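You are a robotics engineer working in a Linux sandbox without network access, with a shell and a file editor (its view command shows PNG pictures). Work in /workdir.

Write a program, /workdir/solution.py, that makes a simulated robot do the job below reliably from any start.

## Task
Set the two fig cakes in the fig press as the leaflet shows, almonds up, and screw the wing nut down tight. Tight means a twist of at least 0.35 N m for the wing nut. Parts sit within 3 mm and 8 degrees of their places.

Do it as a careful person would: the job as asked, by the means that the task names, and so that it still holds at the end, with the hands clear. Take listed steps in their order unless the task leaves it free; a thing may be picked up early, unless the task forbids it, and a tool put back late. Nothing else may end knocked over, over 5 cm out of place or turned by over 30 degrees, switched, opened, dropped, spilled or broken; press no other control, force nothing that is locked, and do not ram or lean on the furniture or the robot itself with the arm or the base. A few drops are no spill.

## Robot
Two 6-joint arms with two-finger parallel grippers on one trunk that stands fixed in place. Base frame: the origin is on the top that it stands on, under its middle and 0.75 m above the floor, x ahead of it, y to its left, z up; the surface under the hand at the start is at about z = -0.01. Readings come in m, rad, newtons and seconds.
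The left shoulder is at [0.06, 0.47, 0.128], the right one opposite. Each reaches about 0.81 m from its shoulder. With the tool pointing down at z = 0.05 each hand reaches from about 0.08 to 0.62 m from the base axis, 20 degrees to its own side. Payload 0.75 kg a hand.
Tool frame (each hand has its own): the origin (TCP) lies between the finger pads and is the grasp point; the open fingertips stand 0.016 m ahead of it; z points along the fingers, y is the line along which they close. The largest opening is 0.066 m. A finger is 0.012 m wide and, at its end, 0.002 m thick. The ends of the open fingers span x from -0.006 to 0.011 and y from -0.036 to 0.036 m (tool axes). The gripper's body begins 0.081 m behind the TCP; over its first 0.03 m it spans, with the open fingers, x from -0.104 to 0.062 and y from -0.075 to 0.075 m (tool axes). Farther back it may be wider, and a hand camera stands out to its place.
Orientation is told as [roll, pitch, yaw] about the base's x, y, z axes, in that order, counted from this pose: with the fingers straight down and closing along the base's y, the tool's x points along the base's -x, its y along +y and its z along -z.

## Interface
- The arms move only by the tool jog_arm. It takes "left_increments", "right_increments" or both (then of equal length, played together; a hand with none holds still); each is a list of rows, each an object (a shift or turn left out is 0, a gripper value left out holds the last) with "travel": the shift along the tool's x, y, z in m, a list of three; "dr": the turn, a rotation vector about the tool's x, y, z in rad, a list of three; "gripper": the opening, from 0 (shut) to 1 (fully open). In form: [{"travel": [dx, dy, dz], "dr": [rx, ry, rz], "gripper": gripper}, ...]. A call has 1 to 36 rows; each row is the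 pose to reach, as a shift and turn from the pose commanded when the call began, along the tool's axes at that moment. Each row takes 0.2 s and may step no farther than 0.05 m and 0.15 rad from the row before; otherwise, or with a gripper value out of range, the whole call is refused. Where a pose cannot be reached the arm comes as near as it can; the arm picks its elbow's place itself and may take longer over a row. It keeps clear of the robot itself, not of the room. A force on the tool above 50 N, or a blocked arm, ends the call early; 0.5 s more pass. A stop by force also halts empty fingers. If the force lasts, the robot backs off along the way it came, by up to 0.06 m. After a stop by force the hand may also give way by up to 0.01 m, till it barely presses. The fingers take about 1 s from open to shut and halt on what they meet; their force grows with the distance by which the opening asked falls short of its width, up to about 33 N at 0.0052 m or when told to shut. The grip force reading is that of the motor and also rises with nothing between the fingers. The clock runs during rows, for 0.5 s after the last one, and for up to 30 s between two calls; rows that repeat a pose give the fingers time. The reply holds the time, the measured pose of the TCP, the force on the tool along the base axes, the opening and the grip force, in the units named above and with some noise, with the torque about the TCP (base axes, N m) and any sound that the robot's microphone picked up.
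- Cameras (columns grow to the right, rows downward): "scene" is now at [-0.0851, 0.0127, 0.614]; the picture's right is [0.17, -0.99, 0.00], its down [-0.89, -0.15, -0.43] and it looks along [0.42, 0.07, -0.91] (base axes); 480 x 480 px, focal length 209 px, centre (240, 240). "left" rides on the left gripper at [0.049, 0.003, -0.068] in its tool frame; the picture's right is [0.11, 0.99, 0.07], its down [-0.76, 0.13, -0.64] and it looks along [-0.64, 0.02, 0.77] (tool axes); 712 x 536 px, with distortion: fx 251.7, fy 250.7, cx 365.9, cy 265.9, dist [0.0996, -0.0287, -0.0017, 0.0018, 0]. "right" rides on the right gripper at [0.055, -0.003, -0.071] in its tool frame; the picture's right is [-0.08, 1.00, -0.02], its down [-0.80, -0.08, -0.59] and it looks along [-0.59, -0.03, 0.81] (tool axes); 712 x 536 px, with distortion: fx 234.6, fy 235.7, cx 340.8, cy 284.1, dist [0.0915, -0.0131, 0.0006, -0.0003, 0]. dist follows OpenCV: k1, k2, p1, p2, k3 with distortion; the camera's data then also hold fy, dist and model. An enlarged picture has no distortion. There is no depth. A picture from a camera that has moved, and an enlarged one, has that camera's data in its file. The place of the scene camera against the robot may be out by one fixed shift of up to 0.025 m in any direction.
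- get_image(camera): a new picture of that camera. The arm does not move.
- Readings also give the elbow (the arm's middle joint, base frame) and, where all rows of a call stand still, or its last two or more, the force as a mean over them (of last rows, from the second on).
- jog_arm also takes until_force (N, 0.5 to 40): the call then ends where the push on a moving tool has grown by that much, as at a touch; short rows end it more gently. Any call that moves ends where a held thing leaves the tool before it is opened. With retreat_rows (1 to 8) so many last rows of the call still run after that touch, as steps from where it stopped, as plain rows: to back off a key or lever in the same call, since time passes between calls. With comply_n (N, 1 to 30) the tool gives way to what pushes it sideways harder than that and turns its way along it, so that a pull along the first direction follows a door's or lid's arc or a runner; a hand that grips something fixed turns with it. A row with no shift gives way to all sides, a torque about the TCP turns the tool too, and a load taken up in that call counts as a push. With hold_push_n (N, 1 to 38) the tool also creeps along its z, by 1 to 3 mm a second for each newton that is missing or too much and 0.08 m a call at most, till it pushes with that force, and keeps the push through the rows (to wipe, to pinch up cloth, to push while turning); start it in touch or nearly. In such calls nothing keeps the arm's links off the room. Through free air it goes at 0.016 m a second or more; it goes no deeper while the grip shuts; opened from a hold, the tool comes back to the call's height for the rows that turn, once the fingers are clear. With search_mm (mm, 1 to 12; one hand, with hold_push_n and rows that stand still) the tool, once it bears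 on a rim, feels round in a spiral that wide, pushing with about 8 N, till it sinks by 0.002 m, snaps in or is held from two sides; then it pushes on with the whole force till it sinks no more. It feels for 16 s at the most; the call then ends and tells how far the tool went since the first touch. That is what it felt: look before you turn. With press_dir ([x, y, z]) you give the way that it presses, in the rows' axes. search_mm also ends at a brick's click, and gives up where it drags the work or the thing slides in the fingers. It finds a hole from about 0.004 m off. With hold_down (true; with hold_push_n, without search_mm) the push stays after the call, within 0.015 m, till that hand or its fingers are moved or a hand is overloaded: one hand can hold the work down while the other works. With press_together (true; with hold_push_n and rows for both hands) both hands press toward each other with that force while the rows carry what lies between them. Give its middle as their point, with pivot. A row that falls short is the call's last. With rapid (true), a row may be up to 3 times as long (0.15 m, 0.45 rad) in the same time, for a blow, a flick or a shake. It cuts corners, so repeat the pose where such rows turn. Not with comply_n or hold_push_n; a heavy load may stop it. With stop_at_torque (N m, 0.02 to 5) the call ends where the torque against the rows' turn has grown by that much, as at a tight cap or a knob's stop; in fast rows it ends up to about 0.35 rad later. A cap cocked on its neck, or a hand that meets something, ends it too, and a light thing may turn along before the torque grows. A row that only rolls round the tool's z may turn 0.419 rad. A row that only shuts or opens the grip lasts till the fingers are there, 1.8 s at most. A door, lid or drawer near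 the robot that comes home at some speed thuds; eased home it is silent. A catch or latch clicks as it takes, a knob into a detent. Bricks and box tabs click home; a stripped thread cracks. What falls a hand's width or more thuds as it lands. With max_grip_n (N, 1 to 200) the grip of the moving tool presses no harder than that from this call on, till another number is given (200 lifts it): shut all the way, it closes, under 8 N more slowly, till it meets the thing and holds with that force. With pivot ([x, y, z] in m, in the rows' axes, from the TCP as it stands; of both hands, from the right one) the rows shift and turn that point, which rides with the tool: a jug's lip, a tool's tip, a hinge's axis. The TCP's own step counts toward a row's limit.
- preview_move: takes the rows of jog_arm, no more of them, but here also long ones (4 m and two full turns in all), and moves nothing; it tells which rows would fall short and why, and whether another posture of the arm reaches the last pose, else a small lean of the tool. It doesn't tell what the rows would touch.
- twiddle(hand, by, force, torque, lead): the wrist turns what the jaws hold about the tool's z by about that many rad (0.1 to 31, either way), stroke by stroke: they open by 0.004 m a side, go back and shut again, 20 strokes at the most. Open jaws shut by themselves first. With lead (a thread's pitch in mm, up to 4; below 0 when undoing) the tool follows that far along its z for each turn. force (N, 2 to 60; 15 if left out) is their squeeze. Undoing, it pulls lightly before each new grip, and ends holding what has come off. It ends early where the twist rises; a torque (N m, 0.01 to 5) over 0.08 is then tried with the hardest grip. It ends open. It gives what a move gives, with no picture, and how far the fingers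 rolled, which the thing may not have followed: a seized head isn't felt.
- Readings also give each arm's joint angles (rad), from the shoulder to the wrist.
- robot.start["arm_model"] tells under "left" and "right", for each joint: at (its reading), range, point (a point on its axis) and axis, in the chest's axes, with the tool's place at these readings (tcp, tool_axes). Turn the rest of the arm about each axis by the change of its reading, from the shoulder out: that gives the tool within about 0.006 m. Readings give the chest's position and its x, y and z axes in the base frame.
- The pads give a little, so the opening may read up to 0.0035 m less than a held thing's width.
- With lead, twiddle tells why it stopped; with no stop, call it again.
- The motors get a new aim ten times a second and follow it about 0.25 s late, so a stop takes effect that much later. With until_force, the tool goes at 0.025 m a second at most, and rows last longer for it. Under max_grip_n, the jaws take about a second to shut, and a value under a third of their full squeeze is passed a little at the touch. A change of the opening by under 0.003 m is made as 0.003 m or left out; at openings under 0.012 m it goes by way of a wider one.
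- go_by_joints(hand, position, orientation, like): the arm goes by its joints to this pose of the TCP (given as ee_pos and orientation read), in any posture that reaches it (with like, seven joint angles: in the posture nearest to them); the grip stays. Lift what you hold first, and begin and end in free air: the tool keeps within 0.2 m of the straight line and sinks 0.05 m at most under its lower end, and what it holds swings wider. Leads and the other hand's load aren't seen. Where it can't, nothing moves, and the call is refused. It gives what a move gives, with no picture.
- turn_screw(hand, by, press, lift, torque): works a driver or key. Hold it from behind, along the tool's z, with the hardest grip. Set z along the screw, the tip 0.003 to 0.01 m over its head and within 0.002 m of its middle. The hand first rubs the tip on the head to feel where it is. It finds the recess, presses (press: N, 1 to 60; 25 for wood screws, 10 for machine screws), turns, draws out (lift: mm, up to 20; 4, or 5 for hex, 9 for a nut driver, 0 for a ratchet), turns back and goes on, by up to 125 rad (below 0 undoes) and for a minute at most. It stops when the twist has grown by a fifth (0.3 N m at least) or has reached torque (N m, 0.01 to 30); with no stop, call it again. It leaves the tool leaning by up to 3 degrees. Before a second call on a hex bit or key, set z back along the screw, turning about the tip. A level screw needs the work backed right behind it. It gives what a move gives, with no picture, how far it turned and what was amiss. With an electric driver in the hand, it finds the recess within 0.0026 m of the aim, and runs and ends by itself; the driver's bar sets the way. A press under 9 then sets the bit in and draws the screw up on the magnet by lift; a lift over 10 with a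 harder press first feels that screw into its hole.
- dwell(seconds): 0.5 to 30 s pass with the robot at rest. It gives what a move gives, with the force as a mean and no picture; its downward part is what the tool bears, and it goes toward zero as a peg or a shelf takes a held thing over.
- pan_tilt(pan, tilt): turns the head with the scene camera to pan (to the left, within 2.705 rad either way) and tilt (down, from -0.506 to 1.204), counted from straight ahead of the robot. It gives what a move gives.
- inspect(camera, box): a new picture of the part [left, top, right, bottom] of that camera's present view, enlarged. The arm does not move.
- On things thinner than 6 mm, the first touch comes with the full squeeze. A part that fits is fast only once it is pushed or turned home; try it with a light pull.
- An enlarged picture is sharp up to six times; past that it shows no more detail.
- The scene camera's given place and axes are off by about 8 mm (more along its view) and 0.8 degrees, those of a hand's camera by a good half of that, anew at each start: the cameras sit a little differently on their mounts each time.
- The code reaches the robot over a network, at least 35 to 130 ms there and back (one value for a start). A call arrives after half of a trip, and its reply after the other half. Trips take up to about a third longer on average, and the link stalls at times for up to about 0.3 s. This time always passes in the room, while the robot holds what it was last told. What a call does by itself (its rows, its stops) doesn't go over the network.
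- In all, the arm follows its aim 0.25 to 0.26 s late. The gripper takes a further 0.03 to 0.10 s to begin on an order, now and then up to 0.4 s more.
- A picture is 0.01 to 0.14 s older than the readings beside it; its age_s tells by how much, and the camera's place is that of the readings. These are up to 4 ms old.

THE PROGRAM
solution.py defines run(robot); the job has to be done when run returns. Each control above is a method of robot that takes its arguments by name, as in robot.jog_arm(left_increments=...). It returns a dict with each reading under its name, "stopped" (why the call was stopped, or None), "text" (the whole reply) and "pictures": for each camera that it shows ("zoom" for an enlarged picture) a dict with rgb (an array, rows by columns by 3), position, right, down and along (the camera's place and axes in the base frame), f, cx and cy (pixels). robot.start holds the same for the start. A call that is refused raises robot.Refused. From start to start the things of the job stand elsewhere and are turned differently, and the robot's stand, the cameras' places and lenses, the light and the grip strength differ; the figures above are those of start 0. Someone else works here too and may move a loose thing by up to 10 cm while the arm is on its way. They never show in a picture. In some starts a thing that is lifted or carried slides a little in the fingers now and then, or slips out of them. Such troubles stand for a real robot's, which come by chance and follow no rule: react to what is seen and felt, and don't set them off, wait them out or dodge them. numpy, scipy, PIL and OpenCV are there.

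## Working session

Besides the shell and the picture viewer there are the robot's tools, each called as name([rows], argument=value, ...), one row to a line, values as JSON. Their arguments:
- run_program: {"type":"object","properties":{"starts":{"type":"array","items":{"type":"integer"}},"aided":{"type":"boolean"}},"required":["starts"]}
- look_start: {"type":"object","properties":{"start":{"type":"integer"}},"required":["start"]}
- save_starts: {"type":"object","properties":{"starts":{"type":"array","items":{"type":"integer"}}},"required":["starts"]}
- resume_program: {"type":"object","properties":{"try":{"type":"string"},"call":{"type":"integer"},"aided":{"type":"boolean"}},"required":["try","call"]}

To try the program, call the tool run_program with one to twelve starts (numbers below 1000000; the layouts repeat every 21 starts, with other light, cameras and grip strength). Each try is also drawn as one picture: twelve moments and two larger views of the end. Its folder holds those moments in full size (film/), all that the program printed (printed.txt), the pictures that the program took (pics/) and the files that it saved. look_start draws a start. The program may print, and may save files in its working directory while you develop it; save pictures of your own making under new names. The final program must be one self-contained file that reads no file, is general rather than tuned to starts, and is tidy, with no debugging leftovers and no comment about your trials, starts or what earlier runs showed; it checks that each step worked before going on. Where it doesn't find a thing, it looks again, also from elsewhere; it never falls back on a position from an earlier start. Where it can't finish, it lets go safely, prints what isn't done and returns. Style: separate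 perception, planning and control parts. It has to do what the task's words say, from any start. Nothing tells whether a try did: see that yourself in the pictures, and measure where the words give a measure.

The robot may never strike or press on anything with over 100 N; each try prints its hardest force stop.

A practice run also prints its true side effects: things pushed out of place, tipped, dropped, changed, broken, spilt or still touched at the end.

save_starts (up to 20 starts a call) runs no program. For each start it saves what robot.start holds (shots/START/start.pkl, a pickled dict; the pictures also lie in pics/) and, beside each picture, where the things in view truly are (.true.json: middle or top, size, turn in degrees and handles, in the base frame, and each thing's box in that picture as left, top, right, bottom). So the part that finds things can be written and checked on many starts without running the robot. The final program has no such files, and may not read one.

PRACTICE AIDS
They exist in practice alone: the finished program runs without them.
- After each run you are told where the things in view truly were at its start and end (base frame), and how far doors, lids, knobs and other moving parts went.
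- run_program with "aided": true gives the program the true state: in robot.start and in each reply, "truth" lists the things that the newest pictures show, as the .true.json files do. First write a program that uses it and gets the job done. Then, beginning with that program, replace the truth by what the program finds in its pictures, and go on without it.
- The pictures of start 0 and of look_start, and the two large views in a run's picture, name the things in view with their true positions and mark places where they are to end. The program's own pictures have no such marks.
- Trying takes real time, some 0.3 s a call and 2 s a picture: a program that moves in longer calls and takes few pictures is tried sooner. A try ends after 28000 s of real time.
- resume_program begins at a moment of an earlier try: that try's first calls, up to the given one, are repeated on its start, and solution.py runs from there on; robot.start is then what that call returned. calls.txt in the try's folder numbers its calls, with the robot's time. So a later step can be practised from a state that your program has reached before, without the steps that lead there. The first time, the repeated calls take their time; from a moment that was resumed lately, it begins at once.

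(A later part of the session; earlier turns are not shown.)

run_program(starts=[13,14,16,17,18,40,21,22,23,25,26,29])

```text
start 13: the program did not end by itself; ended at 110 s after 89 calls; force stops 0; side effects: none; picture: runs/030_start13/film.png
truly, at the start (base frame, m): press base middle [0.255, 0.1, 0.076], turned -83.0 degrees; steel mould middle [0.192, -0.233, 0.016], turned -108.0 degrees; fig cake middle [0.292, 0.374, 0.016], turned 83.0 degrees; wooden follower middle [0.206, -0.122, 0.015], turned -100.0 degrees; steel mould middle [0.188, 0.318, 0.016], turned -81.0 degrees; fig cake middle [0.326, 0.305, 0.016], turned -92.0 degrees; wooden follower middle [0.104, 0.338, 0.015], turned -15.0 degrees; press bar middle [0.385, -0.089, 0.001], turned -114.0 degrees; press spring middle [0.12, -0.101, 0.015], turned 14.0 degrees; brass washer middle [0.105, -0.165, 0.014], turned 94.0 degrees; wing nut middle [0.073, -0.224, 0.013], turned 68.0 degrees; stoneware crock middle [0.517, -0.367, 0.062], turned -104.0 degrees; leaflet middle [0.543, 0.382, 0.131], turned -79.0 degrees; fig board middle [0.312, 0.342, -0.003], turned -88.0 degrees
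truly, at the end (base frame, m): press base middle [0.255, 0.1, 0.076], turned -83.0 degrees; steel mould middle [0.192, -0.233, 0.016], turned -108.0 degrees; fig cake middle [0.292, 0.374, 0.016], turned 83.0 degrees; wooden follower middle [0.206, -0.122, 0.015], turned -100.0 degrees; steel mould middle [0.188, 0.318, 0.016], turned -81.0 degrees; fig cake middle [0.326, 0.305, 0.016], turned -92.0 degrees; wooden follower middle [0.104, 0.338, 0.015], turned -15.0 degrees; press bar middle [0.385, -0.089, 0.001], turned -114.0 degrees; press spring middle [0.12, -0.101, 0.015], turned 14.0 degrees; brass washer middle [0.105, -0.165, 0.014], turned 94.0 degrees; wing nut middle [0.073, -0.224, 0.013], turned 68.0 degrees; fig board middle [0.312, 0.342, -0.003], turned -88.0 degrees; leaflet middle [0.543, 0.382, 0.131], turned -79.0 degrees; stoneware crock middle [0.517, -0.367, 0.062], turned -104.0 degrees

start 14: the program ran to its end; ended at 1342 s after 1089 calls; force stops 0; side effects: none; picture: runs/030_start14/film.png
truly, at the start (base frame, m): press base middle [0.214, 0.113, 0.074], turned -93.0 degrees; steel mould middle [0.312, -0.096, 0.015], turned -125.0 degrees; fig cake middle [0.362, 0.4, 0.015], turned -19.0 degrees; wooden follower middle [0.217, 0.353, 0.014], turned -147.0 degrees; steel mould middle [0.112, 0.3, 0.015], turned -86.0 degrees; fig cake middle [0.353, 0.33, 0.015], turned 107.0 degrees; wooden follower middle [0.308, -0.181, 0.014], turned 9.0 degrees; press bar middle [0.417, -0.09, 0.001], turned -88.0 degrees; press spring middle [0.183, -0.06, 0.014], turned -171.0 degrees; brass washer middle [0.18, -0.137, 0.014], turned -107.0 degrees; wing nut middle [0.177, -0.22, 0.012], turned -45.0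 degrees; peg board middle [0.18, -0.137, 0.004], turned -89.0 degrees; fig board middle [0.35, 0.364, -0.003], turned -93.0 degrees; leaflet middle [0.574, 0.372, 0.12], turned -97.0 degrees
truly, at the end (base frame, m): press base middle [0.211, 0.115, 0.074], turned -95.0 degrees; steel mould middle [0.205, 0.047, 0.043], turned 35.0 degrees; wooden follower middle [0.217, 0.182, 0.075], turned 85.0 degrees; steel mould middle [0.217, 0.182, 0.043], turned 29.0 degrees; fig cake middle [0.204, 0.048, 0.038], turned 36.0 degrees; wooden follower middle [0.206, 0.048, 0.074], turned 85.0 degrees; press bar middle [0.212, 0.114, 0.094], turned -95.0 degrees; press spring middle [0.211, 0.114, 0.117], turned -87.0 degrees; brass washer middle [0.211, 0.115, 0.134], turned -100.0 degrees; wing nut middle [0.211, 0.115, 0.149], turned -13.0 degrees; fig board middle [0.35, 0.364, -0.003], turned -93.0 degrees; stoneware crock middle [0.544, -0.406, 0.065], turned -115.0 degrees; leaflet middle [0.574, 0.372, 0.12], turned -97.0 degrees
1086  finish -> nut at [ -0.2   0.9 149.6]
Done: the press is assembled and its nut is tight.
1089  end t=1653 cpu=111

start 16: the program ran to its end; ended at 1356 s after 1100 calls; force stops 0; side effects: none; picture: runs/030_start16/film.png
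truly, at the start (base frame, m): press base middle [0.212, 0.089, 0.082], turned -100.0 degrees; steel mould middle [0.16, 0.352, 0.017], turned -85.0 degrees; fig cake middle [0.15, -0.141, 0.016], turned -152.0 degrees; wooden follower middle [0.246, 0.311, 0.016], turned -92.0 degrees; steel mould middle [0.283, -0.088, 0.017], turned -85.0 degrees; fig cake middle [0.124, -0.245, 0.016], turned 54.0 degrees; wooden follower middle [0.278, -0.206, 0.016], turned -34.0 degrees; press bar middle [0.431, -0.099, 0.001], turned -152.0 degrees; press spring middle [0.422, 0.419, 0.016], turned -45.0 degrees; brass washer middle [0.382, 0.386, 0.016], turned 47.0 degrees; wing nut middle [0.349, 0.306, 0.014], turned -110.0 degrees; peg board middle [0.382, 0.386, 0.004], turned -120.0 degrees; leaflet middle [0.562, 0.307, 0.132], turned -105.0 degrees; fig board middle [0.142, -0.202, -0.004], turned -95.0 degrees
truly, at the end (base frame, m): press base middle [0.211, 0.089, 0.082], turned -100.0 degrees; steel mould middle [0.225, 0.163, 0.047], turned -5.0 degrees; fig cake middle [0.225, 0.164, 0.043], turned -122.0 degrees; wooden follower middle [0.225, 0.162, 0.082], turned -101.0 degrees; steel mould middle [0.199, 0.015, 0.047], turned 144.0 degrees; fig cake middle [0.2, 0.015, 0.043], turned 170.0 degrees; wooden follower middle [0.198, 0.014, 0.083], turned 80.0 degrees; press bar middle [0.212, 0.088, 0.104], turned -101.0 degrees; press spring middle [0.211, 0.089, 0.13], turned -9.0 degrees; brass washer middle [0.212, 0.089, 0.149], turned 7.0 degrees; wing nut middle [0.211, 0.089, 0.165], turned 81.0 degrees; stoneware crock middle [0.468, -0.445, 0.068], turned -120.0 degrees; peg board middle [0.382, 0.386, 0.004], turned -120.0 degrees; leaflet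 middle [0.562, 0.307, 0.132], turned -105.0 degrees; fig board middle [0.142, -0.202, -0.004], turned -95.0 degrees
1097  finish -> nut at [ -0.    0.5 147.8]
Done: the press is assembled and its nut is tight.
1100  end t=1630 cpu=121

start 17: the program ran to its end; ended at 1309 s after 1090 calls; force stops 0; side effects: none; picture: runs/030_start17/film.png
truly, at the start (base frame, m): press base middle [0.123, 0.054, 0.076], turned -85.0 degrees; steel mould middle [0.044, 0.29, 0.017], turned -42.0 degrees; fig cake middle [0.252, 0.403, 0.018], turned 36.0 degrees; wooden follower middle [0.281, 0.0, 0.016], turned -108.0 degrees; steel mould middle [0.107, 0.335, 0.017], turned -97.0 degrees; fig cake middle [0.27, 0.292, 0.018], turned 18.0 degrees; wooden follower middle [0.356, -0.153, 0.016], turned -7.0 degrees; press bar middle [0.42, -0.017, 0.002], turned -31.0 degrees; press spring middle [0.159, -0.138, 0.016], turned 2.0 degrees; brass washer middle [0.167, -0.202, 0.016], turned 96.0 degrees; wing nut middle [0.158, -0.285, 0.014], turned -141.0 degrees; peg board middle [0.167, -0.202, 0.005], turned -83.0 degrees; fig board middle [0.263, 0.358, -0.001], turned -95.0 degrees; leaflet middle [0.428, 0.476, 0.127], turned -84.0 degrees; stoneware crock middle [0.589, -0.271, 0.069], turned -45.0 degrees
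truly, at the end (base frame, m): press base middle [0.122, 0.056, 0.076], turned -86.0 degrees; steel mould middle [0.127, -0.013, 0.045], turned 8.0 degrees; wooden follower middle [0.117, 0.125, 0.077], turned -86.0 degrees; steel mould middle [0.117, 0.125, 0.045], turned 28.0 degrees; fig cake middle [0.128, -0.012, 0.041], turned -71.0 degrees; wooden follower middle [0.126, -0.013, 0.077], turned 94.0 degrees; press bar middle [0.122, 0.055, 0.097], turned -87.0 degrees; press spring middle [0.121, 0.056, 0.121], turned -72.0 degrees; brass washer middle [0.121, 0.056, 0.138], turned 68.0 degrees; wing nut middle [0.122, 0.056, 0.153], turned 7.0 degrees; leaflet middle [0.428, 0.476, 0.127], turned -84.0 degrees; fig board middle [0.263, 0.358, -0.001], turned -95.0 degrees; peg board middle [0.166, -0.204, 0.005], turned -83.0 degrees
1087  finish -> nut at [ -0.2   0.  149. ]
Done: the press is assembled and its nut is tight.
1090  end t=1634 cpu=103

start 18: the program ran to its end; ended at 1345 s after 1100 calls; force stops 0; side effects: none; picture: runs/030_start18/film.png
truly, at the start (base frame, m): press base middle [0.267, -0.037, 0.077], turned -88.0 degrees; steel mould middle [0.103, 0.23, 0.021], turned -89.0 degrees; fig cake middle [0.295, 0.289, 0.022], turned -142.0 degrees; wooden follower middle [0.363, -0.172, 0.02], turned -59.0 degrees; steel mould middle [0.099, 0.121, 0.021], turned -118.0 degrees; fig cake middle [0.342, 0.222, 0.022], turned -42.0 degrees; wooden follower middle [0.412, -0.307, 0.02], turned -14.0 degrees; press bar middle [0.497, -0.258, 0.007], turned -90.0 degrees; press spring middle [0.23, -0.249, 0.02], turned -168.0 degrees; brass washer middle [0.226, -0.309, 0.02], turned 79.0 degrees; wing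 nut middle [0.202, -0.383, 0.018], turned -83.0 degrees; peg board middle [0.226, -0.309, 0.01], turned -94.0 degrees; fig board middle [0.338, 0.253, 0.004], turned -59.0 degrees; leaflet middle [0.591, 0.284, 0.132], turned -74.0 degrees
truly, at the end (base frame, m): press base middle [0.267, -0.037, 0.077], turned -88.0 degrees; steel mould middle [0.265, 0.028, 0.047], turned 33.0 degrees; wooden follower middle [0.265, 0.029, 0.078], turned 92.0 degrees; steel mould middle [0.27, -0.102, 0.047], turned -71.0 degrees; wooden follower middle [0.27, -0.101, 0.077], turned 92.0 degrees; press bar middle [0.267, -0.037, 0.096], turned -88.0 degrees; press spring middle [0.268, -0.036, 0.119], turned -2.0 degrees; brass washer middle [0.268, -0.037, 0.135], turned 96.0 degrees; wing nut middle [0.267, -0.037, 0.149], turned 23.0 degrees; peg board middle [0.225, -0.31, 0.01], turned -93.0 degrees; fig board middle [0.338, 0.253, 0.004], turned -59.0 degrees
1097  finish -> nut at [  0.3  -0.2 148.8]
Done: the press is assembled and its nut is tight.
1100  end t=1613 cpu=113

start 40: the program ran to its end; ended at 1443 s after 1188 calls; force stops 0; side effects: none; picture: runs/030_start40/film.png
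truly, at the start (base frame, m): press base middle [0.26, 0.058, 0.074], turned -66.0 degrees; steel mould middle [0.425, -0.262, 0.014], turned -68.0 degrees; fig cake middle [0.371, 0.358, 0.015], turned -44.0 degrees; wooden follower middle [0.273, 0.315, 0.013], turned -65.0 degrees; steel mould middle [0.321, -0.103, 0.014], turned -114.0 degrees; fig cake middle [0.417, 0.272, 0.015], turned 133.0 degrees; wooden follower middle [0.095, 0.301, 0.013], turned -49.0 degrees; press bar middle [0.449, -0.061, -0.001], turned -120.0 degrees; press spring middle [0.235, -0.118, 0.013], turned -35.0 degrees; brass washer middle [0.222, -0.203, 0.013], turned -82.0 degrees; wing nut middle [0.209, -0.272, 0.011], turned -132.0 degrees; peg board middle [0.222, -0.203, 0.002], turned -88.0 degrees; fig board middle [0.391, 0.307, -0.005], turned -71.0 degrees; leaflet middle [0.595, 0.411, 0.116], turned -84.0 degrees; stoneware crock middle [0.627, -0.278, 0.061], turned -81.0 degrees
truly, at the end (base frame, m): press base middle [0.285, 0.106, 0.074], turned -69.0 degrees; steel mould middle [0.309, 0.04, 0.042], turned 131.0 degrees; wooden follower middle [0.26, 0.17, 0.075], turned -69.0 degrees; steel mould middle [0.26, 0.17, 0.042], turned 162.0 degrees; wooden follower middle [0.309, 0.04, 0.075], turned -69.0 degrees; press bar middle [0.285, 0.106, 0.094], turned -69.0 degrees; press spring middle [0.285, 0.105, 0.118], turned -91.0 degrees; brass washer middle [0.285, 0.106, 0.136], turned -66.0 degrees; wing nut middle [0.285, 0.106, 0.151], turned 140.0 degrees; fig board middle [0.391, 0.307, -0.005], turned -71.0 degrees; peg board middle [0.222, -0.203, 0.002], turned -88.0 degrees; leaflet middle [0.595, 0.411, 0.116], turned -84.0 degrees
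1185  finish -> nut at [ -0.3  -0.5 149.7]
Done: the press is assembled and its nut is tight.
1188  end t=1717 cpu=142

start 21: the program ran to its end; ended at 1423 s after 1137 calls; force stops 0; side effects: none; picture: runs/030_start21/film.png
truly, at the start (base frame, m): press base middle [0.302, 0.119, 0.076], turned -84.0 degrees; steel mould middle [0.205, 0.388, 0.015], turned -125.0 degrees; fig cake middle [0.346, 0.408, 0.015], turned 51.0 degrees; wooden follower middle [0.328, -0.108, 0.014], turned -84.0 degrees; steel mould middle [0.108, 0.297, 0.015], turned -99.0 degrees; fig cake middle [0.321, 0.305, 0.015], turned -9.0 degrees; wooden follower middle [0.234, -0.223, 0.014], turned 12.0 degrees; press bar middle [0.491, -0.098, -0.001], turned -126.0 degrees; press spring middle [0.124, 0.021, 0.014], turned 63.0 degrees; brass washer middle [0.122, -0.06, 0.013], turned 80.0 degrees; wing nut middle [0.104, -0.13, 0.012], turned -176.0 degrees; stoneware crock middle [0.583, -0.338, 0.061], turned -69.0 degrees; fig board middle [0.325, 0.373, -0.005], turned -99.0 degrees; leaflet middle [0.527, 0.45, 0.133], turned -84.0 degrees
truly, at the end (base frame, m): press base middle [0.301, 0.121, 0.076], turned -85.0 degrees; steel mould middle [0.295, 0.191, 0.043], turned -45.0 degrees; wooden follower middle [0.295, 0.19, 0.077], turned -85.0 degrees; steel mould middle [0.307, 0.05, 0.043], turned -162.0 degrees; wooden follower middle [0.307, 0.05, 0.076], turned -85.0 degrees; press bar middle [0.301, 0.121, 0.097], turned -85.0 degrees; press spring middle [0.302, 0.121, 0.121], turned 89.0 degrees; brass washer middle [0.302, 0.12, 0.139], turned 83.0 degrees; wing nut middle [0.301, 0.121, 0.155], turned 108.0 degrees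; fig board middle [0.325, 0.373, -0.005], turned -99.0 degrees; leaflet middle [0.527, 0.45, 0.133], turned -84.0 degrees
1134  finish -> nut at [  1.5   0.8 149.3]
Done: the press is assembled and its nut is tight.
1137  end t=1698 cpu=114

start 22: the program did not end by itself; ended at 116 s after 80 calls; force stops 0; side effects: none; picture: runs/030_start22/film.png
truly, at the start (base frame, m): press base middle [0.202, 0.14, 0.075], turned -78.0 degrees; steel mould middle [0.314, -0.142, 0.015], turned -54.0 degrees; fig cake middle [0.196, -0.159, 0.015], turned 131.0 degrees; wooden follower middle [0.121, 0.34, 0.014], turned -106.0 degrees; steel mould middle [0.316, -0.063, 0.015], turned -68.0 degrees; fig cake middle [0.195, -0.246, 0.015], turned 70.0 degrees; wooden follower middle [0.03, 0.318, 0.014], turned 10.0 degrees; press bar middle [0.409, -0.091, 0.0], turned -93.0 degrees; press spring middle [0.303, 0.465, 0.014], turned 153.0 degrees; brass washer middle [0.291, 0.41, 0.014], turned -77.0 degrees; wing nut middle [0.319, 0.33, 0.012], turned 109.0 degrees; leaflet middle [0.484, 0.513, 0.121], turned -73.0 degrees; peg board middle [0.291, 0.41, 0.003], turned -75.0 degrees; stoneware crock middle [0.539, -0.238, 0.067], turned -89.0 degrees; fig board middle [0.195, -0.203, -0.004], turned -72.0 degrees
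truly, at the end (base frame, m): press base middle [0.202, 0.14, 0.075], turned -78.0 degrees; steel mould middle [0.314, -0.142, 0.015], turned -54.0 degrees; fig cake middle [0.196, -0.159, 0.015], turned 131.0 degrees; wooden follower middle [0.121, 0.34, 0.014], turned -106.0 degrees; steel mould middle [0.316, -0.063, 0.015], turned -68.0 degrees; fig cake middle [0.195, -0.246, 0.015], turned 70.0 degrees; wooden follower middle [0.03, 0.318, 0.014], turned 10.0 degrees; press bar middle [0.409, -0.091, 0.0], turned -93.0 degrees; press spring middle [0.303, 0.465, 0.014], turned 153.0 degrees; brass washer middle [0.291, 0.41, 0.014], turned -77.0 degrees; wing nut middle [0.319, 0.33, 0.012], turned 109.0 degrees; peg board middle [0.291, 0.41, 0.003], turned -75.0 degrees; leaflet middle [0.484, 0.513, 0.121], turned -73.0 degrees; fig board middle [0.195, -0.203, -0.004], turned -72.0 degrees

start 23: the program ran to its end; ended at 1449 s after 1209 calls; force stops 0; side effects: none; picture: runs/030_start23/film.png
truly, at the start (base frame, m): press base middle [0.31, 0.1, 0.068], turned -103.0 degrees; steel mould middle [0.275, -0.055, 0.013], turned -128.0 degrees; fig cake middle [0.394, 0.39, 0.013], turned 149.0 degrees; wooden follower middle [0.224, 0.306, 0.012], turned -114.0 degrees; steel mould middle [0.155, 0.27, 0.013], turned -98.0 degrees; fig cake middle [0.343, 0.3, 0.013], turned 53.0 degrees; wooden follower middle [0.29, -0.205, 0.012], turned -39.0 degrees; press bar middle [0.438, -0.097, -0.001], turned -80.0 degrees; press spring middle [0.18, -0.048, 0.012], turned 136.0 degrees; brass washer middle [0.165, -0.131, 0.011], turned -92.0 degrees; wing nut middle [0.143, -0.195, 0.01], turned 33.0 degrees; peg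 board middle [0.165, -0.131, 0.001], turned -93.0 degrees; fig board middle [0.367, 0.351, -0.005], turned -110.0 degrees; leaflet middle [0.66, 0.288, 0.12], turned -97.0 degrees
truly, at the end (base frame, m): press base middle [0.31, 0.102, 0.068], turned -104.0 degrees; steel mould middle [0.295, 0.039, 0.038], turned 23.0 degrees; wooden follower middle [0.325, 0.165, 0.069], turned -104.0 degrees; steel mould middle [0.325, 0.165, 0.038], turned 21.0 degrees; wooden follower middle [0.294, 0.039, 0.069], turned 76.0 degrees; press bar middle [0.31, 0.103, 0.087], turned 76.0 degrees; press spring middle [0.31, 0.102, 0.11], turned 154.0 degrees; brass washer middle [0.311, 0.103, 0.126], turned -84.0 degrees; wing nut middle [0.31, 0.102, 0.14], turned 136.0 degrees; fig board middle [0.367, 0.351, -0.005], turned -110.0 degrees
1206  finish -> nut at [  0.4   1.1 149. ]
Done: the press is assembled and its nut is tight.
1209  end t=1761 cpu=120

start 25: the program ran to its end; ended at 1360 s after 1041 calls; force stops 0; side effects: none; picture: runs/030_start25/film.png
truly, at the start (base frame, m): press base middle [0.21, 0.048, 0.077], turned -106.0 degrees; steel mould middle [0.204, 0.374, 0.019], turned -50.0 degrees; fig cake middle [0.111, -0.198, 0.019], turned -155.0 degrees; wooden follower middle [0.31, -0.086, 0.018], turned -101.0 degrees; steel mould middle [0.212, -0.231, 0.019], turned -123.0 degrees; fig cake middle [0.075, -0.288, 0.019], turned 14.0 degrees; wooden follower middle [0.127, 0.267, 0.018], turned 10.0 degrees; press bar middle [0.444, -0.125, 0.004], turned -78.0 degrees; press spring middle [0.385, 0.364, 0.018], turned -121.0 degrees; brass washer middle [0.356, 0.315, 0.017], turned 91.0 degrees; wing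 nut middle [0.346, 0.263, 0.016], turned 50.0 degrees; peg board middle [0.356, 0.315, 0.007], turned -100.0 degrees; leaflet middle [0.608, 0.321, 0.133], turned -91.0 degrees; stoneware crock middle [0.429, -0.37, 0.066], turned -83.0 degrees; fig board middle [0.1, -0.228, 0.0], turned -97.0 degrees
truly, at the end (base frame, m): press base middle [0.209, 0.048, 0.077], turned -107.0 degrees; steel mould middle [0.23, 0.114, 0.046], turned 24.0 degrees; fig cake middle [0.231, 0.114, 0.042], turned -143.0 degrees; wooden follower middle [0.19, -0.018, 0.078], turned -107.0 degrees; steel mould middle [0.19, -0.018, 0.046], turned 25.0 degrees; fig cake middle [0.19, -0.019, 0.042], turned 131.0 degrees; wooden follower middle [0.229, 0.113, 0.078], turned -107.0 degrees; press bar middle [0.21, 0.049, 0.098], turned -107.0 degrees; press spring middle [0.21, 0.047, 0.121], turned -92.0 degrees; brass washer middle [0.21, 0.048, 0.139], turned 66.0 degrees; wing nut middle [0.209, 0.048, 0.154], turned -91.0 degrees; stoneware crock middle [0.429, -0.37, 0.066], turned -83.0 degrees; peg board middle [0.354, 0.315, 0.007], turned -100.0 degrees; fig board middle [0.1, -0.228, 0.0], turned -97.0 degrees
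1038  finish -> nut at [ -0.8   0.7 148.9]
Done: the press is assembled and its nut is tight.
1041  end t=1633 cpu=110

start 26: the program ran to its end; ended at 1303 s after 1072 calls; force stops 0; side effects: none; picture: runs/030_start26/film.png
truly, at the start (base frame, m): press base middle [0.142, 0.02, 0.076], turned -95.0 degrees; steel mould middle [0.117, 0.328, 0.016], turned -62.0 degrees; fig cake middle [0.307, 0.242, 0.017], turned -8.0 degrees; wooden follower middle [0.277, -0.097, 0.015], turned -109.0 degrees; steel mould middle [0.09, 0.23, 0.016], turned -134.0 degrees; fig cake middle [0.298, 0.149, 0.017], turned 9.0 degrees; wooden follower middle [0.235, -0.263, 0.015], turned -39.0 degrees; press bar middle [0.327, -0.174, 0.001], turned -99.0 degrees; press spring middle [0.134, -0.173, 0.015], turned -115.0 degrees; brass washer middle [0.133, -0.237, 0.015], turned -106.0 degrees; wing nut middle [0.126, -0.302, 0.013], turned -37.0 degrees; fig board middle [0.301, 0.194, -0.002], turned -80.0 degrees; stoneware crock middle [0.415, -0.457, 0.06], turned -145.0 degrees; peg board middle [0.133, -0.237, 0.004], turned -91.0 degrees; leaflet middle [0.498, 0.332, 0.121], turned -92.0 degrees
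truly, at the end (base frame, m): press base middle [0.142, 0.021, 0.076], turned -96.0 degrees; steel mould middle [0.15, 0.091, 0.044], turned 51.0 degrees; wooden follower middle [0.15, 0.091, 0.077], turned -97.0 degrees; steel mould middle [0.135, -0.048, 0.044], turned -96.0 degrees; wooden follower middle [0.136, -0.047, 0.076], turned -97.0 degrees; press bar middle [0.143, 0.021, 0.096], turned -97.0 degrees; press spring middle [0.143, 0.022, 0.12], turned -105.0 degrees; brass washer middle [0.142, 0.022, 0.137], turned -98.0 degrees; wing nut middle [0.142, 0.021, 0.153], turned 71.0 degrees; stoneware crock middle [0.415, -0.457, 0.06], turned -145.0 degrees; leaflet middle [0.498, 0.332, 0.121], turned -92.0 degrees; peg board middle [0.133, -0.239, 0.004], turned -91.0 degrees; fig board middle [0.301, 0.194, -0.002], turned -80.0 degrees
1069  finish -> nut at [  0.1   0.4 148.3]
Done: the press is assembled and its nut is tight.
1072  end t=1593 cpu=106

start 29: the program did not end by itself; ended at 116 s after 80 calls; force stops 0; side effects: none; picture: runs/030_start29/film.png
truly, at the start (base frame, m): press base middle [0.217, 0.069, 0.072], turned -95.0 degrees; steel mould middle [0.101, 0.306, 0.016], turned -55.0 degrees; fig cake middle [0.164, -0.14, 0.016], turned 153.0 degrees; wooden follower middle [0.173, 0.332, 0.015], turned -91.0 degrees; steel mould middle [0.313, -0.149, 0.016], turned -77.0 degrees; fig cake middle [0.164, -0.231, 0.016], turned 48.0 degrees; wooden follower middle [0.3, -0.24, 0.015], turned -49.0 degrees; press bar middle [0.391, -0.117, 0.002], turned -102.0 degrees; press spring middle [0.319, 0.422, 0.015], turned 88.0 degrees; brass washer middle [0.325, 0.346, 0.014], turned 85.0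 degrees; wing nut middle [0.355, 0.281, 0.013], turned 94.0 degrees; fig board middle [0.153, -0.185, -0.002], turned -87.0 degrees; peg board middle [0.325, 0.346, 0.005], turned -81.0 degrees; leaflet middle [0.517, 0.387, 0.129], turned -100.0 degrees; stoneware crock middle [0.62, -0.318, 0.066], turned -100.0 degrees
truly, at the end (base frame, m): press base middle [0.217, 0.069, 0.072], turned -95.0 degrees; steel mould middle [0.101, 0.306, 0.016], turned -55.0 degrees; fig cake middle [0.164, -0.14, 0.016], turned 153.0 degrees; wooden follower middle [0.173, 0.332, 0.015], turned -91.0 degrees; steel mould middle [0.313, -0.149, 0.016], turned -77.0 degrees; fig cake middle [0.164, -0.231, 0.016], turned 48.0 degrees; wooden follower middle [0.3, -0.24, 0.015], turned -49.0 degrees; press bar middle [0.391, -0.117, 0.002], turned -102.0 degrees; press spring middle [0.319, 0.422, 0.015], turned 88.0 degrees; brass washer middle [0.325, 0.346, 0.014], turned 85.0 degrees; wing nut middle [0.355, 0.281, 0.013], turned 94.0 degrees; peg board middle [0.325, 0.346, 0.005], turned -81.0 degrees; leaflet middle [0.517, 0.387, 0.129], turned -100.0 degrees; fig board middle [0.153, -0.185, -0.002], turned -87.0 degrees
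```

```bash
cd /workdir; for s in 13 22 29; do echo "== $s"; cat runs/030_start$s/printed.txt | tail -3; tail -3 runs/030_start$s/out.txt | cut -c1-200; tail -2 runs/030_start$s/calls.txt; done; free -m; cat /sys/fs/cgroup/memory.max /sys/fs/cgroup/memory.peak /sys/fs/cgroup/memory.events 2>/dev/null; dmesg 2>/dev/null | tail -5; df -h /workdir | tail -1; du -sh runs
```

```text
== 13
  89   polish -> [183, 137, 155, 142, 95, 86, 150, 227, 136, 176, 131, 188, 115, 105, 74, 162, 199, 107] [ 1.7 -0.3 -0.3 -6.1 -1.9 -4.4] [-0.8  0.1 -0.1  1.7 -0.6 -0.9]
88 108.2 s jog_arm
89 110.4 s go_by_joints
== 22
  80   polish -> [179, 120, 178, 188, 0, 74, 218, 267, 124, 245, 123, 0, 149, 114, 107, 213, 207, 169] [-2.5  0.2 -0.6  5.5 -2.7  0.7] [-1.2 -0.2  0.2  2.   0.1  0.2]
79 113.2 s jog_arm
80 115.5 s go_by_joints
== 29
  80   polish -> [239, 218, 219, 252, 153, 155, 249, 313, 198, 385, 218, 300, 196, 223, 120, 298, 279, 153] [ 0.3  0.1  0.2 -0.5  0.4  0. ] [-0.2  0.   0.3  1.1 -0.7  0.9]
79 113.8 s jog_arm
80 116.0 s go_by_joints
               total        used        free      shared  buff/cache   available
Mem:            3984         292        3771          13          88        3691
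Swap:              0           0           0
/dev/vda        252G  5.9G   76G   8% /
4.3G	runs
```

```bash
cd /workdir && for s in 14 16 17 18 40 21 23 25 26; do echo "== $s"; grep -h "TROUBLE\|!!\|Error\|Traceback\|tighten ->" runs/030_start$s/out.txt | grep -v "torque grew" | cut -c1-150; done
```

```text
== 14
1021   tighten -> False
1072   tighten -> True
== 16
 362    !! jog_arm {'stopped': 'stopped in row 19 (right hand): the held thing left the tool; the commanded pose is now the measured one'}
 363    TROUBLE the cake slipped out of the right hand 
1083   tighten -> True
== 17
1073   tighten -> True
== 18
1083   tighten -> True
== 40
 119    TROUBLE the base is not where it was expected 
1171   tighten -> True
== 21
 776    TROUBLE there is no way to move the nut 
1120   tighten -> True
== 23
1192   tighten -> True
== 25
1024   tighten -> True
== 26
1055   tighten -> True
```

```bash
cd /workdir && cat src/20_views.py src/27_search.py src/55_cameras.py
```

```text
# ======================================================================================
# Perception: pictures and self-calibration
# ======================================================================================

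class View:
    """A picture with its lens and its camera's pose (x right, y down, z along the view)."""

    def __init__(self, picture, frame=None):
        self.rgb = np.ascontiguousarray(picture["rgb"], dtype=np.uint8)
        self.size = np.array(self.rgb.shape[1::-1])
        self.focal = np.array([picture["f"], picture.get("fy", picture["f"])])
        self.centre = np.array([picture["cx"], picture["cy"]]) - 0.5
        self.dist = np.array(picture.get("dist", np.zeros(5)), float)
        left, _, right = np.linalg.svd(np.stack([picture[k] for k in ("right", "down", "along")], 1))
        self.told = pose(picture["position"], left @ right)
        self.frame = self.told if frame is None else frame
        self.riders = []

    @property
    def eye(self):
        return self.frame[:3, 3]

    @cached_property
    def slopes(self):
        """How the colours change from pixel to pixel, to the right and downward."""
        light = blur(np.log(self.rgb.astype(np.float32) + 20), 1.0)
        return [cv2.Sobel(light, -1, dx, 1 - dx, scale=1 / 8) for dx in (1, 0)]

    def project(self, points):
        """Pixels of points, and whether they lie in the picture."""
        local = (points - self.eye) @ self.frame[:3, :3]
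        flat = local[..., :2] / np.maximum(local[..., 2:], 1e-3)
        seen = local[..., 2] > 0.01
        if self.dist.any():
            x, y = flat[..., 0], flat[..., 1]
            k1, k2, p1, p2 = self.dist[:4]
            rr = np.minimum(x * x + y * y, 2.6)
            seen &= rr < 2.6
            gain = 1 + rr * (k1 + k2 * rr)
            flat = np.stack([x * gain + 2 * p1 * x * y + p2 * (rr + 2 * x * x),
                             y * gain + 2 * p2 * x * y + p1 * (rr + 2 * y * y)], axis=-1)
        pixels = self.centre + self.focal * flat
        return pixels, seen & np.all((pixels > 1) & (pixels < self.size - 2), axis=-1)

    def sample(self, points):
        """Colours at a grid of points, and where they are in the picture."""
        pixels, seen = self.project(points)
        return cv2.remap(self.rgb, pixels.astype(np.float32), None, cv2.INTER_LINEAR), seen


def stretched(camera, squash):
    """A camera's pose as seen from a squashed thing, were all space stretched to undo the squash."""
    return pose(camera[:3, 3] / squash, squash[:, None] * camera[:3, :3])


def meet_level(frame, rays, height):
    """Where rays, given in a camera's frame, meet a level plane."""
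    rays = rays @ frame[:3, :3].T
    return frame[:3, 3] + rays * (height - frame[2, 3]) / rays[..., 2:]


def blur(image, sigma):
    return cv2.GaussianBlur(image, (0, 0), sigma)


class TopView:
    """Pictures laid out on a level plane, one cell to the mm; rows run along x."""

    CORNER = np.array([-0.2, -0.65])
    SHAPE = (1000, 1400)
    WAYS = 8

    def __init__(self, views, height):
        self.views, self.height, self.frame = views, height, views[0].frame
        grid = self.points(np.stack(np.indices(self.SHAPE), axis=-1))
        self.rgb = np.zeros(self.SHAPE + (3,), np.uint8)
        self.source = np.zeros(self.SHAPE, np.uint8)
        for number, view in enumerate(views, 1):
            rows, columns = 10 * np.array(np.nonzero(view.project(grid[::10, ::10])[1]))
            if len(rows):
                part = np.s_[max(rows.min() - 20, 0):rows.max() + 20,
                             max(columns.min() - 20, 0):columns.max() + 20]
                colours, seen = view.sample(grid[part])
                self.rgb[part][seen] = colours[seen]
                self.source[part][seen] = number

    def points(self, cells):
        level = np.full(cells.shape[:-1] + (1,), self.height)
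        return np.concatenate([self.CORNER + MM * cells, level], axis=-1)

    def rays(self, cells):
        return carry(inverse(self.frame), self.points(cells))

    @cached_property
    def edges(self):
        """How strong an edge runs through each cell, for each of WAYS directions."""
        light = blur(np.log(self.rgb.astype(np.float32) + 20), 0.8)
        dx, dy = [cv2.Sobel(light, -1, 1 - rows, rows, scale=1 / 8) for rows in (1, 0)]
        cos, sin = np.sum(dy * dy - dx * dx, axis=-1), -2 * np.sum(dx * dy, axis=-1)
        step, way = np.hypot(cos, sin) ** 0.5, np.arctan2(sin, cos) / 2
        seams = cv2.morphologyEx(self.source, cv2.MORPH_GRADIENT, np.ones((7, 7))) > 0
        strength = ~seams * step / (step + 0.04)
        return [strength * np.cos(way - k * np.pi / self.WAYS) ** 8 for k in range(self.WAYS)]


def grain(rgb, usable):
    """The fine pattern of a picture, evened out in brightness and contrast."""
    weight = usable.astype(np.float32)
    light = np.log(rgb.astype(np.float32) + 10).mean(axis=-1)

    def mean(image, sigma):
        return blur(image * weight, sigma) / (blur(weight, sigma) + 1e-4)

    fine = mean(light, 0.9) - mean(light, 4)
    return weight * fine / np.sqrt(mean(fine * fine, 5) + 0.003 ** 2)


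def match_patches(pattern, usable, reference, reach, half):
    """Finds patches of one pattern in another: their cells in both, and each match's sharpness."""
    margin = half + reach
    whole = cv2.blur(usable.astype(np.float32), (2 * half + 1,) * 2) > 0.9
    found = []
    for i, j in margin + 20 * np.argwhere(whole[margin:-margin:20, margin:-margin:20]):
        fit = cv2.matchTemplate(reference[i - margin:i + margin + 1, j - margin:j + margin + 1],
                                pattern[i - half:i + half + 1, j - half:j + half + 1],
                                cv2.TM_CCOEFF_NORMED)
        a, b = np.unravel_index(fit.argmax(), fit.shape)
        if fit[a, b] < 0.3 or min(a, b) == 0 or max(a, b) == 2 * reach:
            continue
        c = fit[a - 1:a + 2, b - 1:b + 2].astype(float)
        mixed = (c[0, 2] + c[2, 0] - c[0, 0] - c[2, 2]) / 4
        bend = np.array([[2 * c[1, 1] - c[0, 1] - c[2, 1], mixed],
                         [mixed, 2 * c[1, 1] - c[1, 0] - c[1, 2]]])
        if np.linalg.eigvalsh(bend)[0] > 1e-3:
            peak = np.linalg.solve(bend, [(c[2, 1] - c[0, 1]) / 2, (c[1, 2] - c[1, 0]) / 2])
            found.append(((i, j), np.clip(peak, -1, 1) + (i + a - reach, j + b - reach),
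                          np.linalg.cholesky(bend / 0.25).T))
    return [np.array(column, float) for column in zip(*found)]


class Calibration:
    """The arms' errors, the cameras' true mounts and the table's height.

    They are fitted so that the table's grain, as the hand cameras see it from several
    postures, falls on the grain that the scene camera sees.
    """

    SCENE_SPREAD = [15 * MM] * 3 + [0.7 * DEG] * 3 + [8 * MM]
    JOINT_SPREAD = [2 * DEG, 0.6 * DEG, 0.6 * DEG, 4 * DEG, 2 * DEG, 2 * DEG]
    FOOT_SPREAD = [2.5 * MM, 2.5 * MM, 1 * MM, 0.4 * DEG, 0.4 * DEG]
    MOUNT_SPREAD = [4 * MM] * 3 + [0.3 * DEG] * 3
    USUAL_TABLE = -0.006

    def __init__(self, arms, scene_views):
        self.arms = arms
        self.spread = np.array(self.SCENE_SPREAD + 2 * (self.JOINT_SPREAD + self.FOOT_SPREAD + self.MOUNT_SPREAD))
        self.errors = np.zeros(len(self.spread))
        self.top = TopView(scene_views, self.USUAL_TABLE)
        self.reference = grain(self.top.rgb, self.top.source > 0)
        self.told_mounts, self.mounts = {}, {}
        self.shots = []
        self.matches = {}

    @property
    def table(self):
        return self.USUAL_TABLE + self.errors[6]

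    @property
    def scene_camera(self):
        return self.top.frame @ pose(self.errors[:3], turn(self.errors[3:6]))

    def _arm_errors(self, hand):
        return self.errors[7:].reshape(2, -1)[HANDS.index(hand)]

    def true_arm(self, hand):
        """The kinematics that lead from the read angles to the tool's true pose."""
        return self.arms[hand].with_errors(*np.split(self._arm_errors(hand)[:11], [6, 9]))

    def mount(self, hand):
        """The hand camera's true pose in the tool's frame."""
        error = self._arm_errors(hand)[11:]
        return self.mounts[hand] @ pose(error[:3], turn(error[3:]))

    def hand_camera(self, hand, angles):
        return self.true_arm(hand).tool(angles) @ self.mount(hand)

    def angles_at(self, hand, view):
        """The read joint angles at a picture; its camera's axes are finer than the readings."""
        return self.arms[hand].solve(view.told @ inverse(self.told_mounts[hand]))

    def add(self, hand, shots):
        """Takes in a hand's pictures, each with its joint angles; tells in how many the table was known again."""
        angles, view = shots[0]
        self.told_mounts.setdefault(hand, inverse(self.arms[hand].tool(angles)) @ view.told)
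        self.mounts.setdefault(hand, self.told_mounts[hand])
        self.shots += [(hand, self.angles_at(hand, view), view) for _, view in shots]
        for swing in np.array([0, 5, -5, 0]) * DEG:
            for index in range(len(self.shots) - len(shots), len(self.shots)):
                reach, swing = (20, 0.0) if self.matched(hand) >= 2 else (60, swing)
                if index not in self.matches and self._match(index, reach, 26, 2.5, 0.2, swing):
                    self._solve()
                    self._match(index, 6, 18, 1.2, 0.45)
                    self._solve()
        return self.matched(hand)

    def matched(self, hand):
        return sum(self.shots[index][0] == hand for index in self.matches)

    def polish(self):
        """Pins each camera's place by its open fingers, matches all pictures anew, and fits again."""
        fingers = Thing("fingers", hand_shape(OPENING)[:2], pose())
        for number, hand in enumerate(HANDS):
            views = [view for owner, _, view in self.shots if owner == hand][:4]
            for view in views:
                view.frame = self.mount(hand)
            seen = fit(fingers, views, freedom(level=1 * MM, height=1 * MM))
            if seen.quality > 0.3:
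                self.mounts[hand] = shifted(self.mount(hand), -seen.position)
                self._arm_errors(hand)[11:] = 0
                self.spread[7:].reshape(2, -1)[number, 11:14] = 0.15 * MM
        self._solve()
        for index in range(len(self.shots)):
            self._match(index, 5, 18, 0.9, 0.4)
        self._solve()

    def _match(self, index, reach, half, tolerance, share, swing=0.0):
        hand, angles, view = self.shots[index]
        frame = self.hand_camera(hand, angles)
        view.frame = pose(frame[:3, 3], about(2, swing) @ frame[:3, :3])
        cells = np.stack(np.indices(np.array(TopView.SHAPE) // 4), axis=-1) * 4 + 1.5
        ground = meet_level(self.scene_camera, self.top.rays(cells), self.table)
        pixels, seen = view.project(ground)
        seen &= unit(view.eye - ground)[..., 2] > 0.55
        size = TopView.SHAPE[::-1]
        laid = cv2.remap(view.rgb, cv2.resize(pixels.astype(np.float32), size), None, cv2.INTER_LINEAR)
        seen = cv2.resize(seen.astype(np.float32), size) > 0.99
        light = laid.max(axis=-1)
        usable = seen & (cv2.erode(light, np.ones((7, 7))) > 0.55 * np.percentile(light[seen], 80))
        self.matches.pop(index, None)
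        found = match_patches(grain(laid, usable), usable, self.reference, reach, half)
        if not found or len(found[0]) < 25:
            return False
        own, known, sharpness = found
        agree = cv2.findHomography(own, known, cv2.RANSAC, tolerance, maxIters=5000)[1][:, 0] > 0
        if agree.sum() < max(25, share * len(own)):
            return False
        ground = meet_level(self.scene_camera, self.top.rays(own[agree]), self.table)
        self.matches[index] = (carry(inverse(view.frame), ground),
                               self.top.rays(known[agree]), sharpness[agree])
        return True

    def _misses(self, scaled):
        self.errors = scaled * self.spread
        scene, out = self.scene_camera, []
        for index, (own, known, sharpness) in self.matches.items():
            camera = self.hand_camera(*self.shots[index][:2])
            miss = meet_level(camera, own, self.table) - meet_level(scene, known, self.table)
            miss = np.einsum("nij,nj->ni", sharpness, miss[:, :2]).ravel() / (0.3 * MM)
            out.append(0.3 * miss / (1 + miss * miss) ** 0.25)
        return np.concatenate(out + [scaled])

    def _solve(self):
        result = least_squares(self._misses, self.errors / self.spread, max_nfev=40, ftol=1e-5)
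        self.errors = result.x * self.spread


# ======================================================================================
# Perception: searching the table for a thing
# ======================================================================================

def spread_edges(top, cells):
    """The top view's edges, widened by so many cells, less what is usual around them."""
    disc = cv2.getStructuringElement(cv2.MORPH_ELLIPSE, (2 * int(cells / 2) + 1,) * 2)
    wide = [blur(cv2.dilate(edges, disc), 0.4 * cells) for edges in top.edges]
    return np.array([edges - 0.7 * cv2.blur(edges, (int(10 * cells),) * 2) for edges in wide])


def likely_places(top, poses, area, stride):
    """Slides a thing, in each of some poses, over an area; the best places, block by block."""
    eye, found = top.frame[:3, 3], []
    edges = spread_edges(top, stride / MM * (eye[2] - top.height) / (eye[2] - poses[0].position[2]))
    lines = [np.arange(low, high, stride) for low, high in np.transpose(area)]
    blocks = [np.array_split(line, len(line) // 64 + 1) for line in lines]
    for xs, ys, thing in itertools.product(*blocks, poses):
        centre = np.array([xs.mean(), ys.mean(), 0])
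        points, tangents = thing.outline(eye - centre, 2.2 * stride / MM)
        gain = (eye[2] - top.height) / (eye[2] - points[:, 2:])
        rays = points + centre - eye
        flat = tangents - rays * tangents[:, 2:] / rays[:, 2:]
        ways = np.round(np.arctan2(flat[:, 1], flat[:, 0]) * top.WAYS / np.pi).astype(int) % top.WAYS
        rows, columns = [
            np.clip((eye[i] + gain * (line + points[:, i, None] - eye[i]) - top.CORNER[i]) / MM + 0.5,
                    0, top.SHAPE[i] - 1).astype(int) for i, line in enumerate((xs, ys))]
        cells = ((ways[:, None] * top.SHAPE[0] + rows) * top.SHAPE[1])[:, :, None] + columns[:, None]
        scores = edges.take(cells).mean(axis=0)
        for _ in range(2):
            i, j = np.unravel_index(scores.argmax(), scores.shape)
            found.append((scores[i, j], thing, (xs[i], ys[j], 0)))
            scores[max(i - 8, 0):i + 9, max(j - 8, 0):j + 9] = -1
    for score, thing, place in sorted(found, key=lambda item: -item[0]):
        yield replace(thing, frame=shifted(thing.frame, place), quality=score)


def overlap(a, b):
    """Whether two things would have to stand in one another."""
    def holds(one, other):
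        middle = one.inward(other.middle())
        return any(np.max(solid.planes[0] @ middle - solid.planes[1]) < 1 for solid in one.solids)

    return holds(a, b) or holds(b, a)


def in_line(thing, other, eye):
    """Whether an eye sees a thing mostly within the outline of another."""
    beyond = eye + 1.3 * (thing.outline(eye, 4.0)[0] - eye)
    return other.hides(beyond, eye, 2.0).mean() > 0.55


def views_of(thing, views):
    points = np.vstack([thing.outline(views[0].eye, 10.0)[0], thing.middle()])
    return [view for view in views if view.project(points)[1].any()] or views[:1]


def search(top, models, area, known=(), tries=5, growth=0.0, depth=0.0, settle=None):
    """Looks for any of some models, each resting at x = y = 0, under all turns; best first.

    settle, if given, moves a first guess along the line of sight onto what lies under it.
    """
    radius = models[0].radius()
    stride = max(1.5 * MM, 0.042 * radius + 0.6 * MM)
    poses = []
    for model in models:
        period = PERIODS[model.kind] if abs(model.frame[2, 2]) > 0.99 else 2 * np.pi
        yaws = np.linspace(0, period, int(period * radius / (1.7 * stride)) + 1, endpoint=False)
        poses += [model.at(frame) for frame in pose(rotation=about(2, yaws)) @ model.frame]
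    guesses = []
    for guess in likely_places(top, poses, area, stride):
        guess = settle(guess, top.frame[:3, 3]) if settle else guess
        near = [other for other in guesses if np.linalg.norm(other.middle() - guess.middle()) < radius / 2]
        if not near and not any(overlap(guess, other) for other in known):
            guesses.append(guess)
        if len(guesses) == tries:
            break
    doubt = freedom(level=0.7 * stride, yaw=stride / radius, growth=growth)
    found = [fit(guess, views_of(guess, top.views), np.vstack([doubt, along_sight(guess, top.frame, depth)]),
                 known, points=200, in_sight=0.6) for guess in guesses]
    return sorted(found, key=lambda thing: -thing.quality)


# ======================================================================================
# Control: taking pictures
# ======================================================================================

class Cameras:
    """Takes pictures and, once there is a calibration, gives them their cameras' true poses."""

    TILE = 100

    def __init__(self, robot):
        self.robot = robot
        self.calibration = None
        self.lenses = {}

    def picture(self, camera):
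        self.lenses[camera] = self.robot.get_image(camera=camera)["pictures"][camera]
        return View(self.lenses[camera])

    def _enlarged(self, camera, box):
        return View(self.robot.inspect(camera=camera, box=[int(edge) for edge in box])["pictures"]["zoom"])

    def scene_tiles(self, area):
        """Enlarged pictures of the scene camera that together cover an area of the table."""
        whole = View(self.lenses["scene"], self.calibration and self.calibration.scene_camera)
        pixels = whole.project(np.array(list(itertools.product(*np.transpose(area), (-0.01, 0.04)))))[0]
        low, high = np.maximum(pixels.min(axis=0), 0), np.minimum(pixels.max(axis=0), whole.size)
        starts = [np.linspace(a, b - self.TILE, int((b - a - 6) // (self.TILE - 6)) + 1)
                  for a, b in zip(low, high)]
        corners = np.clip(list(itertools.product(*starts)), 0, whole.size - self.TILE).astype(int)
        ground = whole.project(np.mgrid[(*(slice(a, b, 30j) for a, b in np.transpose(area)),
                                         slice(-0.01, 0.04, 2j))].reshape(3, -1).T)[0]
        tiles = [self._enlarged("scene", [*corner, *corner + self.TILE]) for corner in corners
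                 if np.all((ground > corner) & (ground < corner + self.TILE), axis=1).any()]
        return self.from_scene(tiles)

    def from_scene(self, views):
        for view in views if self.calibration else ():
            view.frame = self.calibration.scene_camera
        return views

    def on_hand(self, hand):
        """A hand's camera, in the tool's frame."""
        return View(self.lenses[hand], self.calibration.mount(hand))

    def _by_hand(self, hand, box):
        view = self._enlarged(hand, box)
        view.frame = self.calibration.hand_camera(hand, self.calibration.angles_at(hand, view))
        return view

    def hand_tiles(self, arm):
        """Enlarged pictures that together cover what an arm's camera sees."""
        arm.rest()
        size = self.on_hand(arm.hand).size
        return [self._by_hand(arm.hand, [*size * corner, *size * np.add(corner, 0.36)])
                for corner in itertools.product((0, 0.32, 0.64), repeat=2)]

    def close_up(self, arm, points, border):
        """An enlarged picture, by an arm's camera, of some points and a border around them."""
        arm.rest()
        camera = self.on_hand(arm.hand)
        around = border * np.vstack([camera.frame[:3, :2].T, -camera.frame[:3, :2].T])
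        pixels = camera.project((carry(inverse(arm.tool), points)[:, None] + around).reshape(-1, 3))[0]
        low, high = np.clip([pixels.min(axis=0), pixels.max(axis=0)], 0, camera.size)
        half = camera.size * max(np.max((high - low) / camera.size), 1 / 6) / 2
        middle = np.clip((low + high) / 2, half, camera.size - half)
        return self._by_hand(arm.hand, [*middle - half, *middle + half])
```

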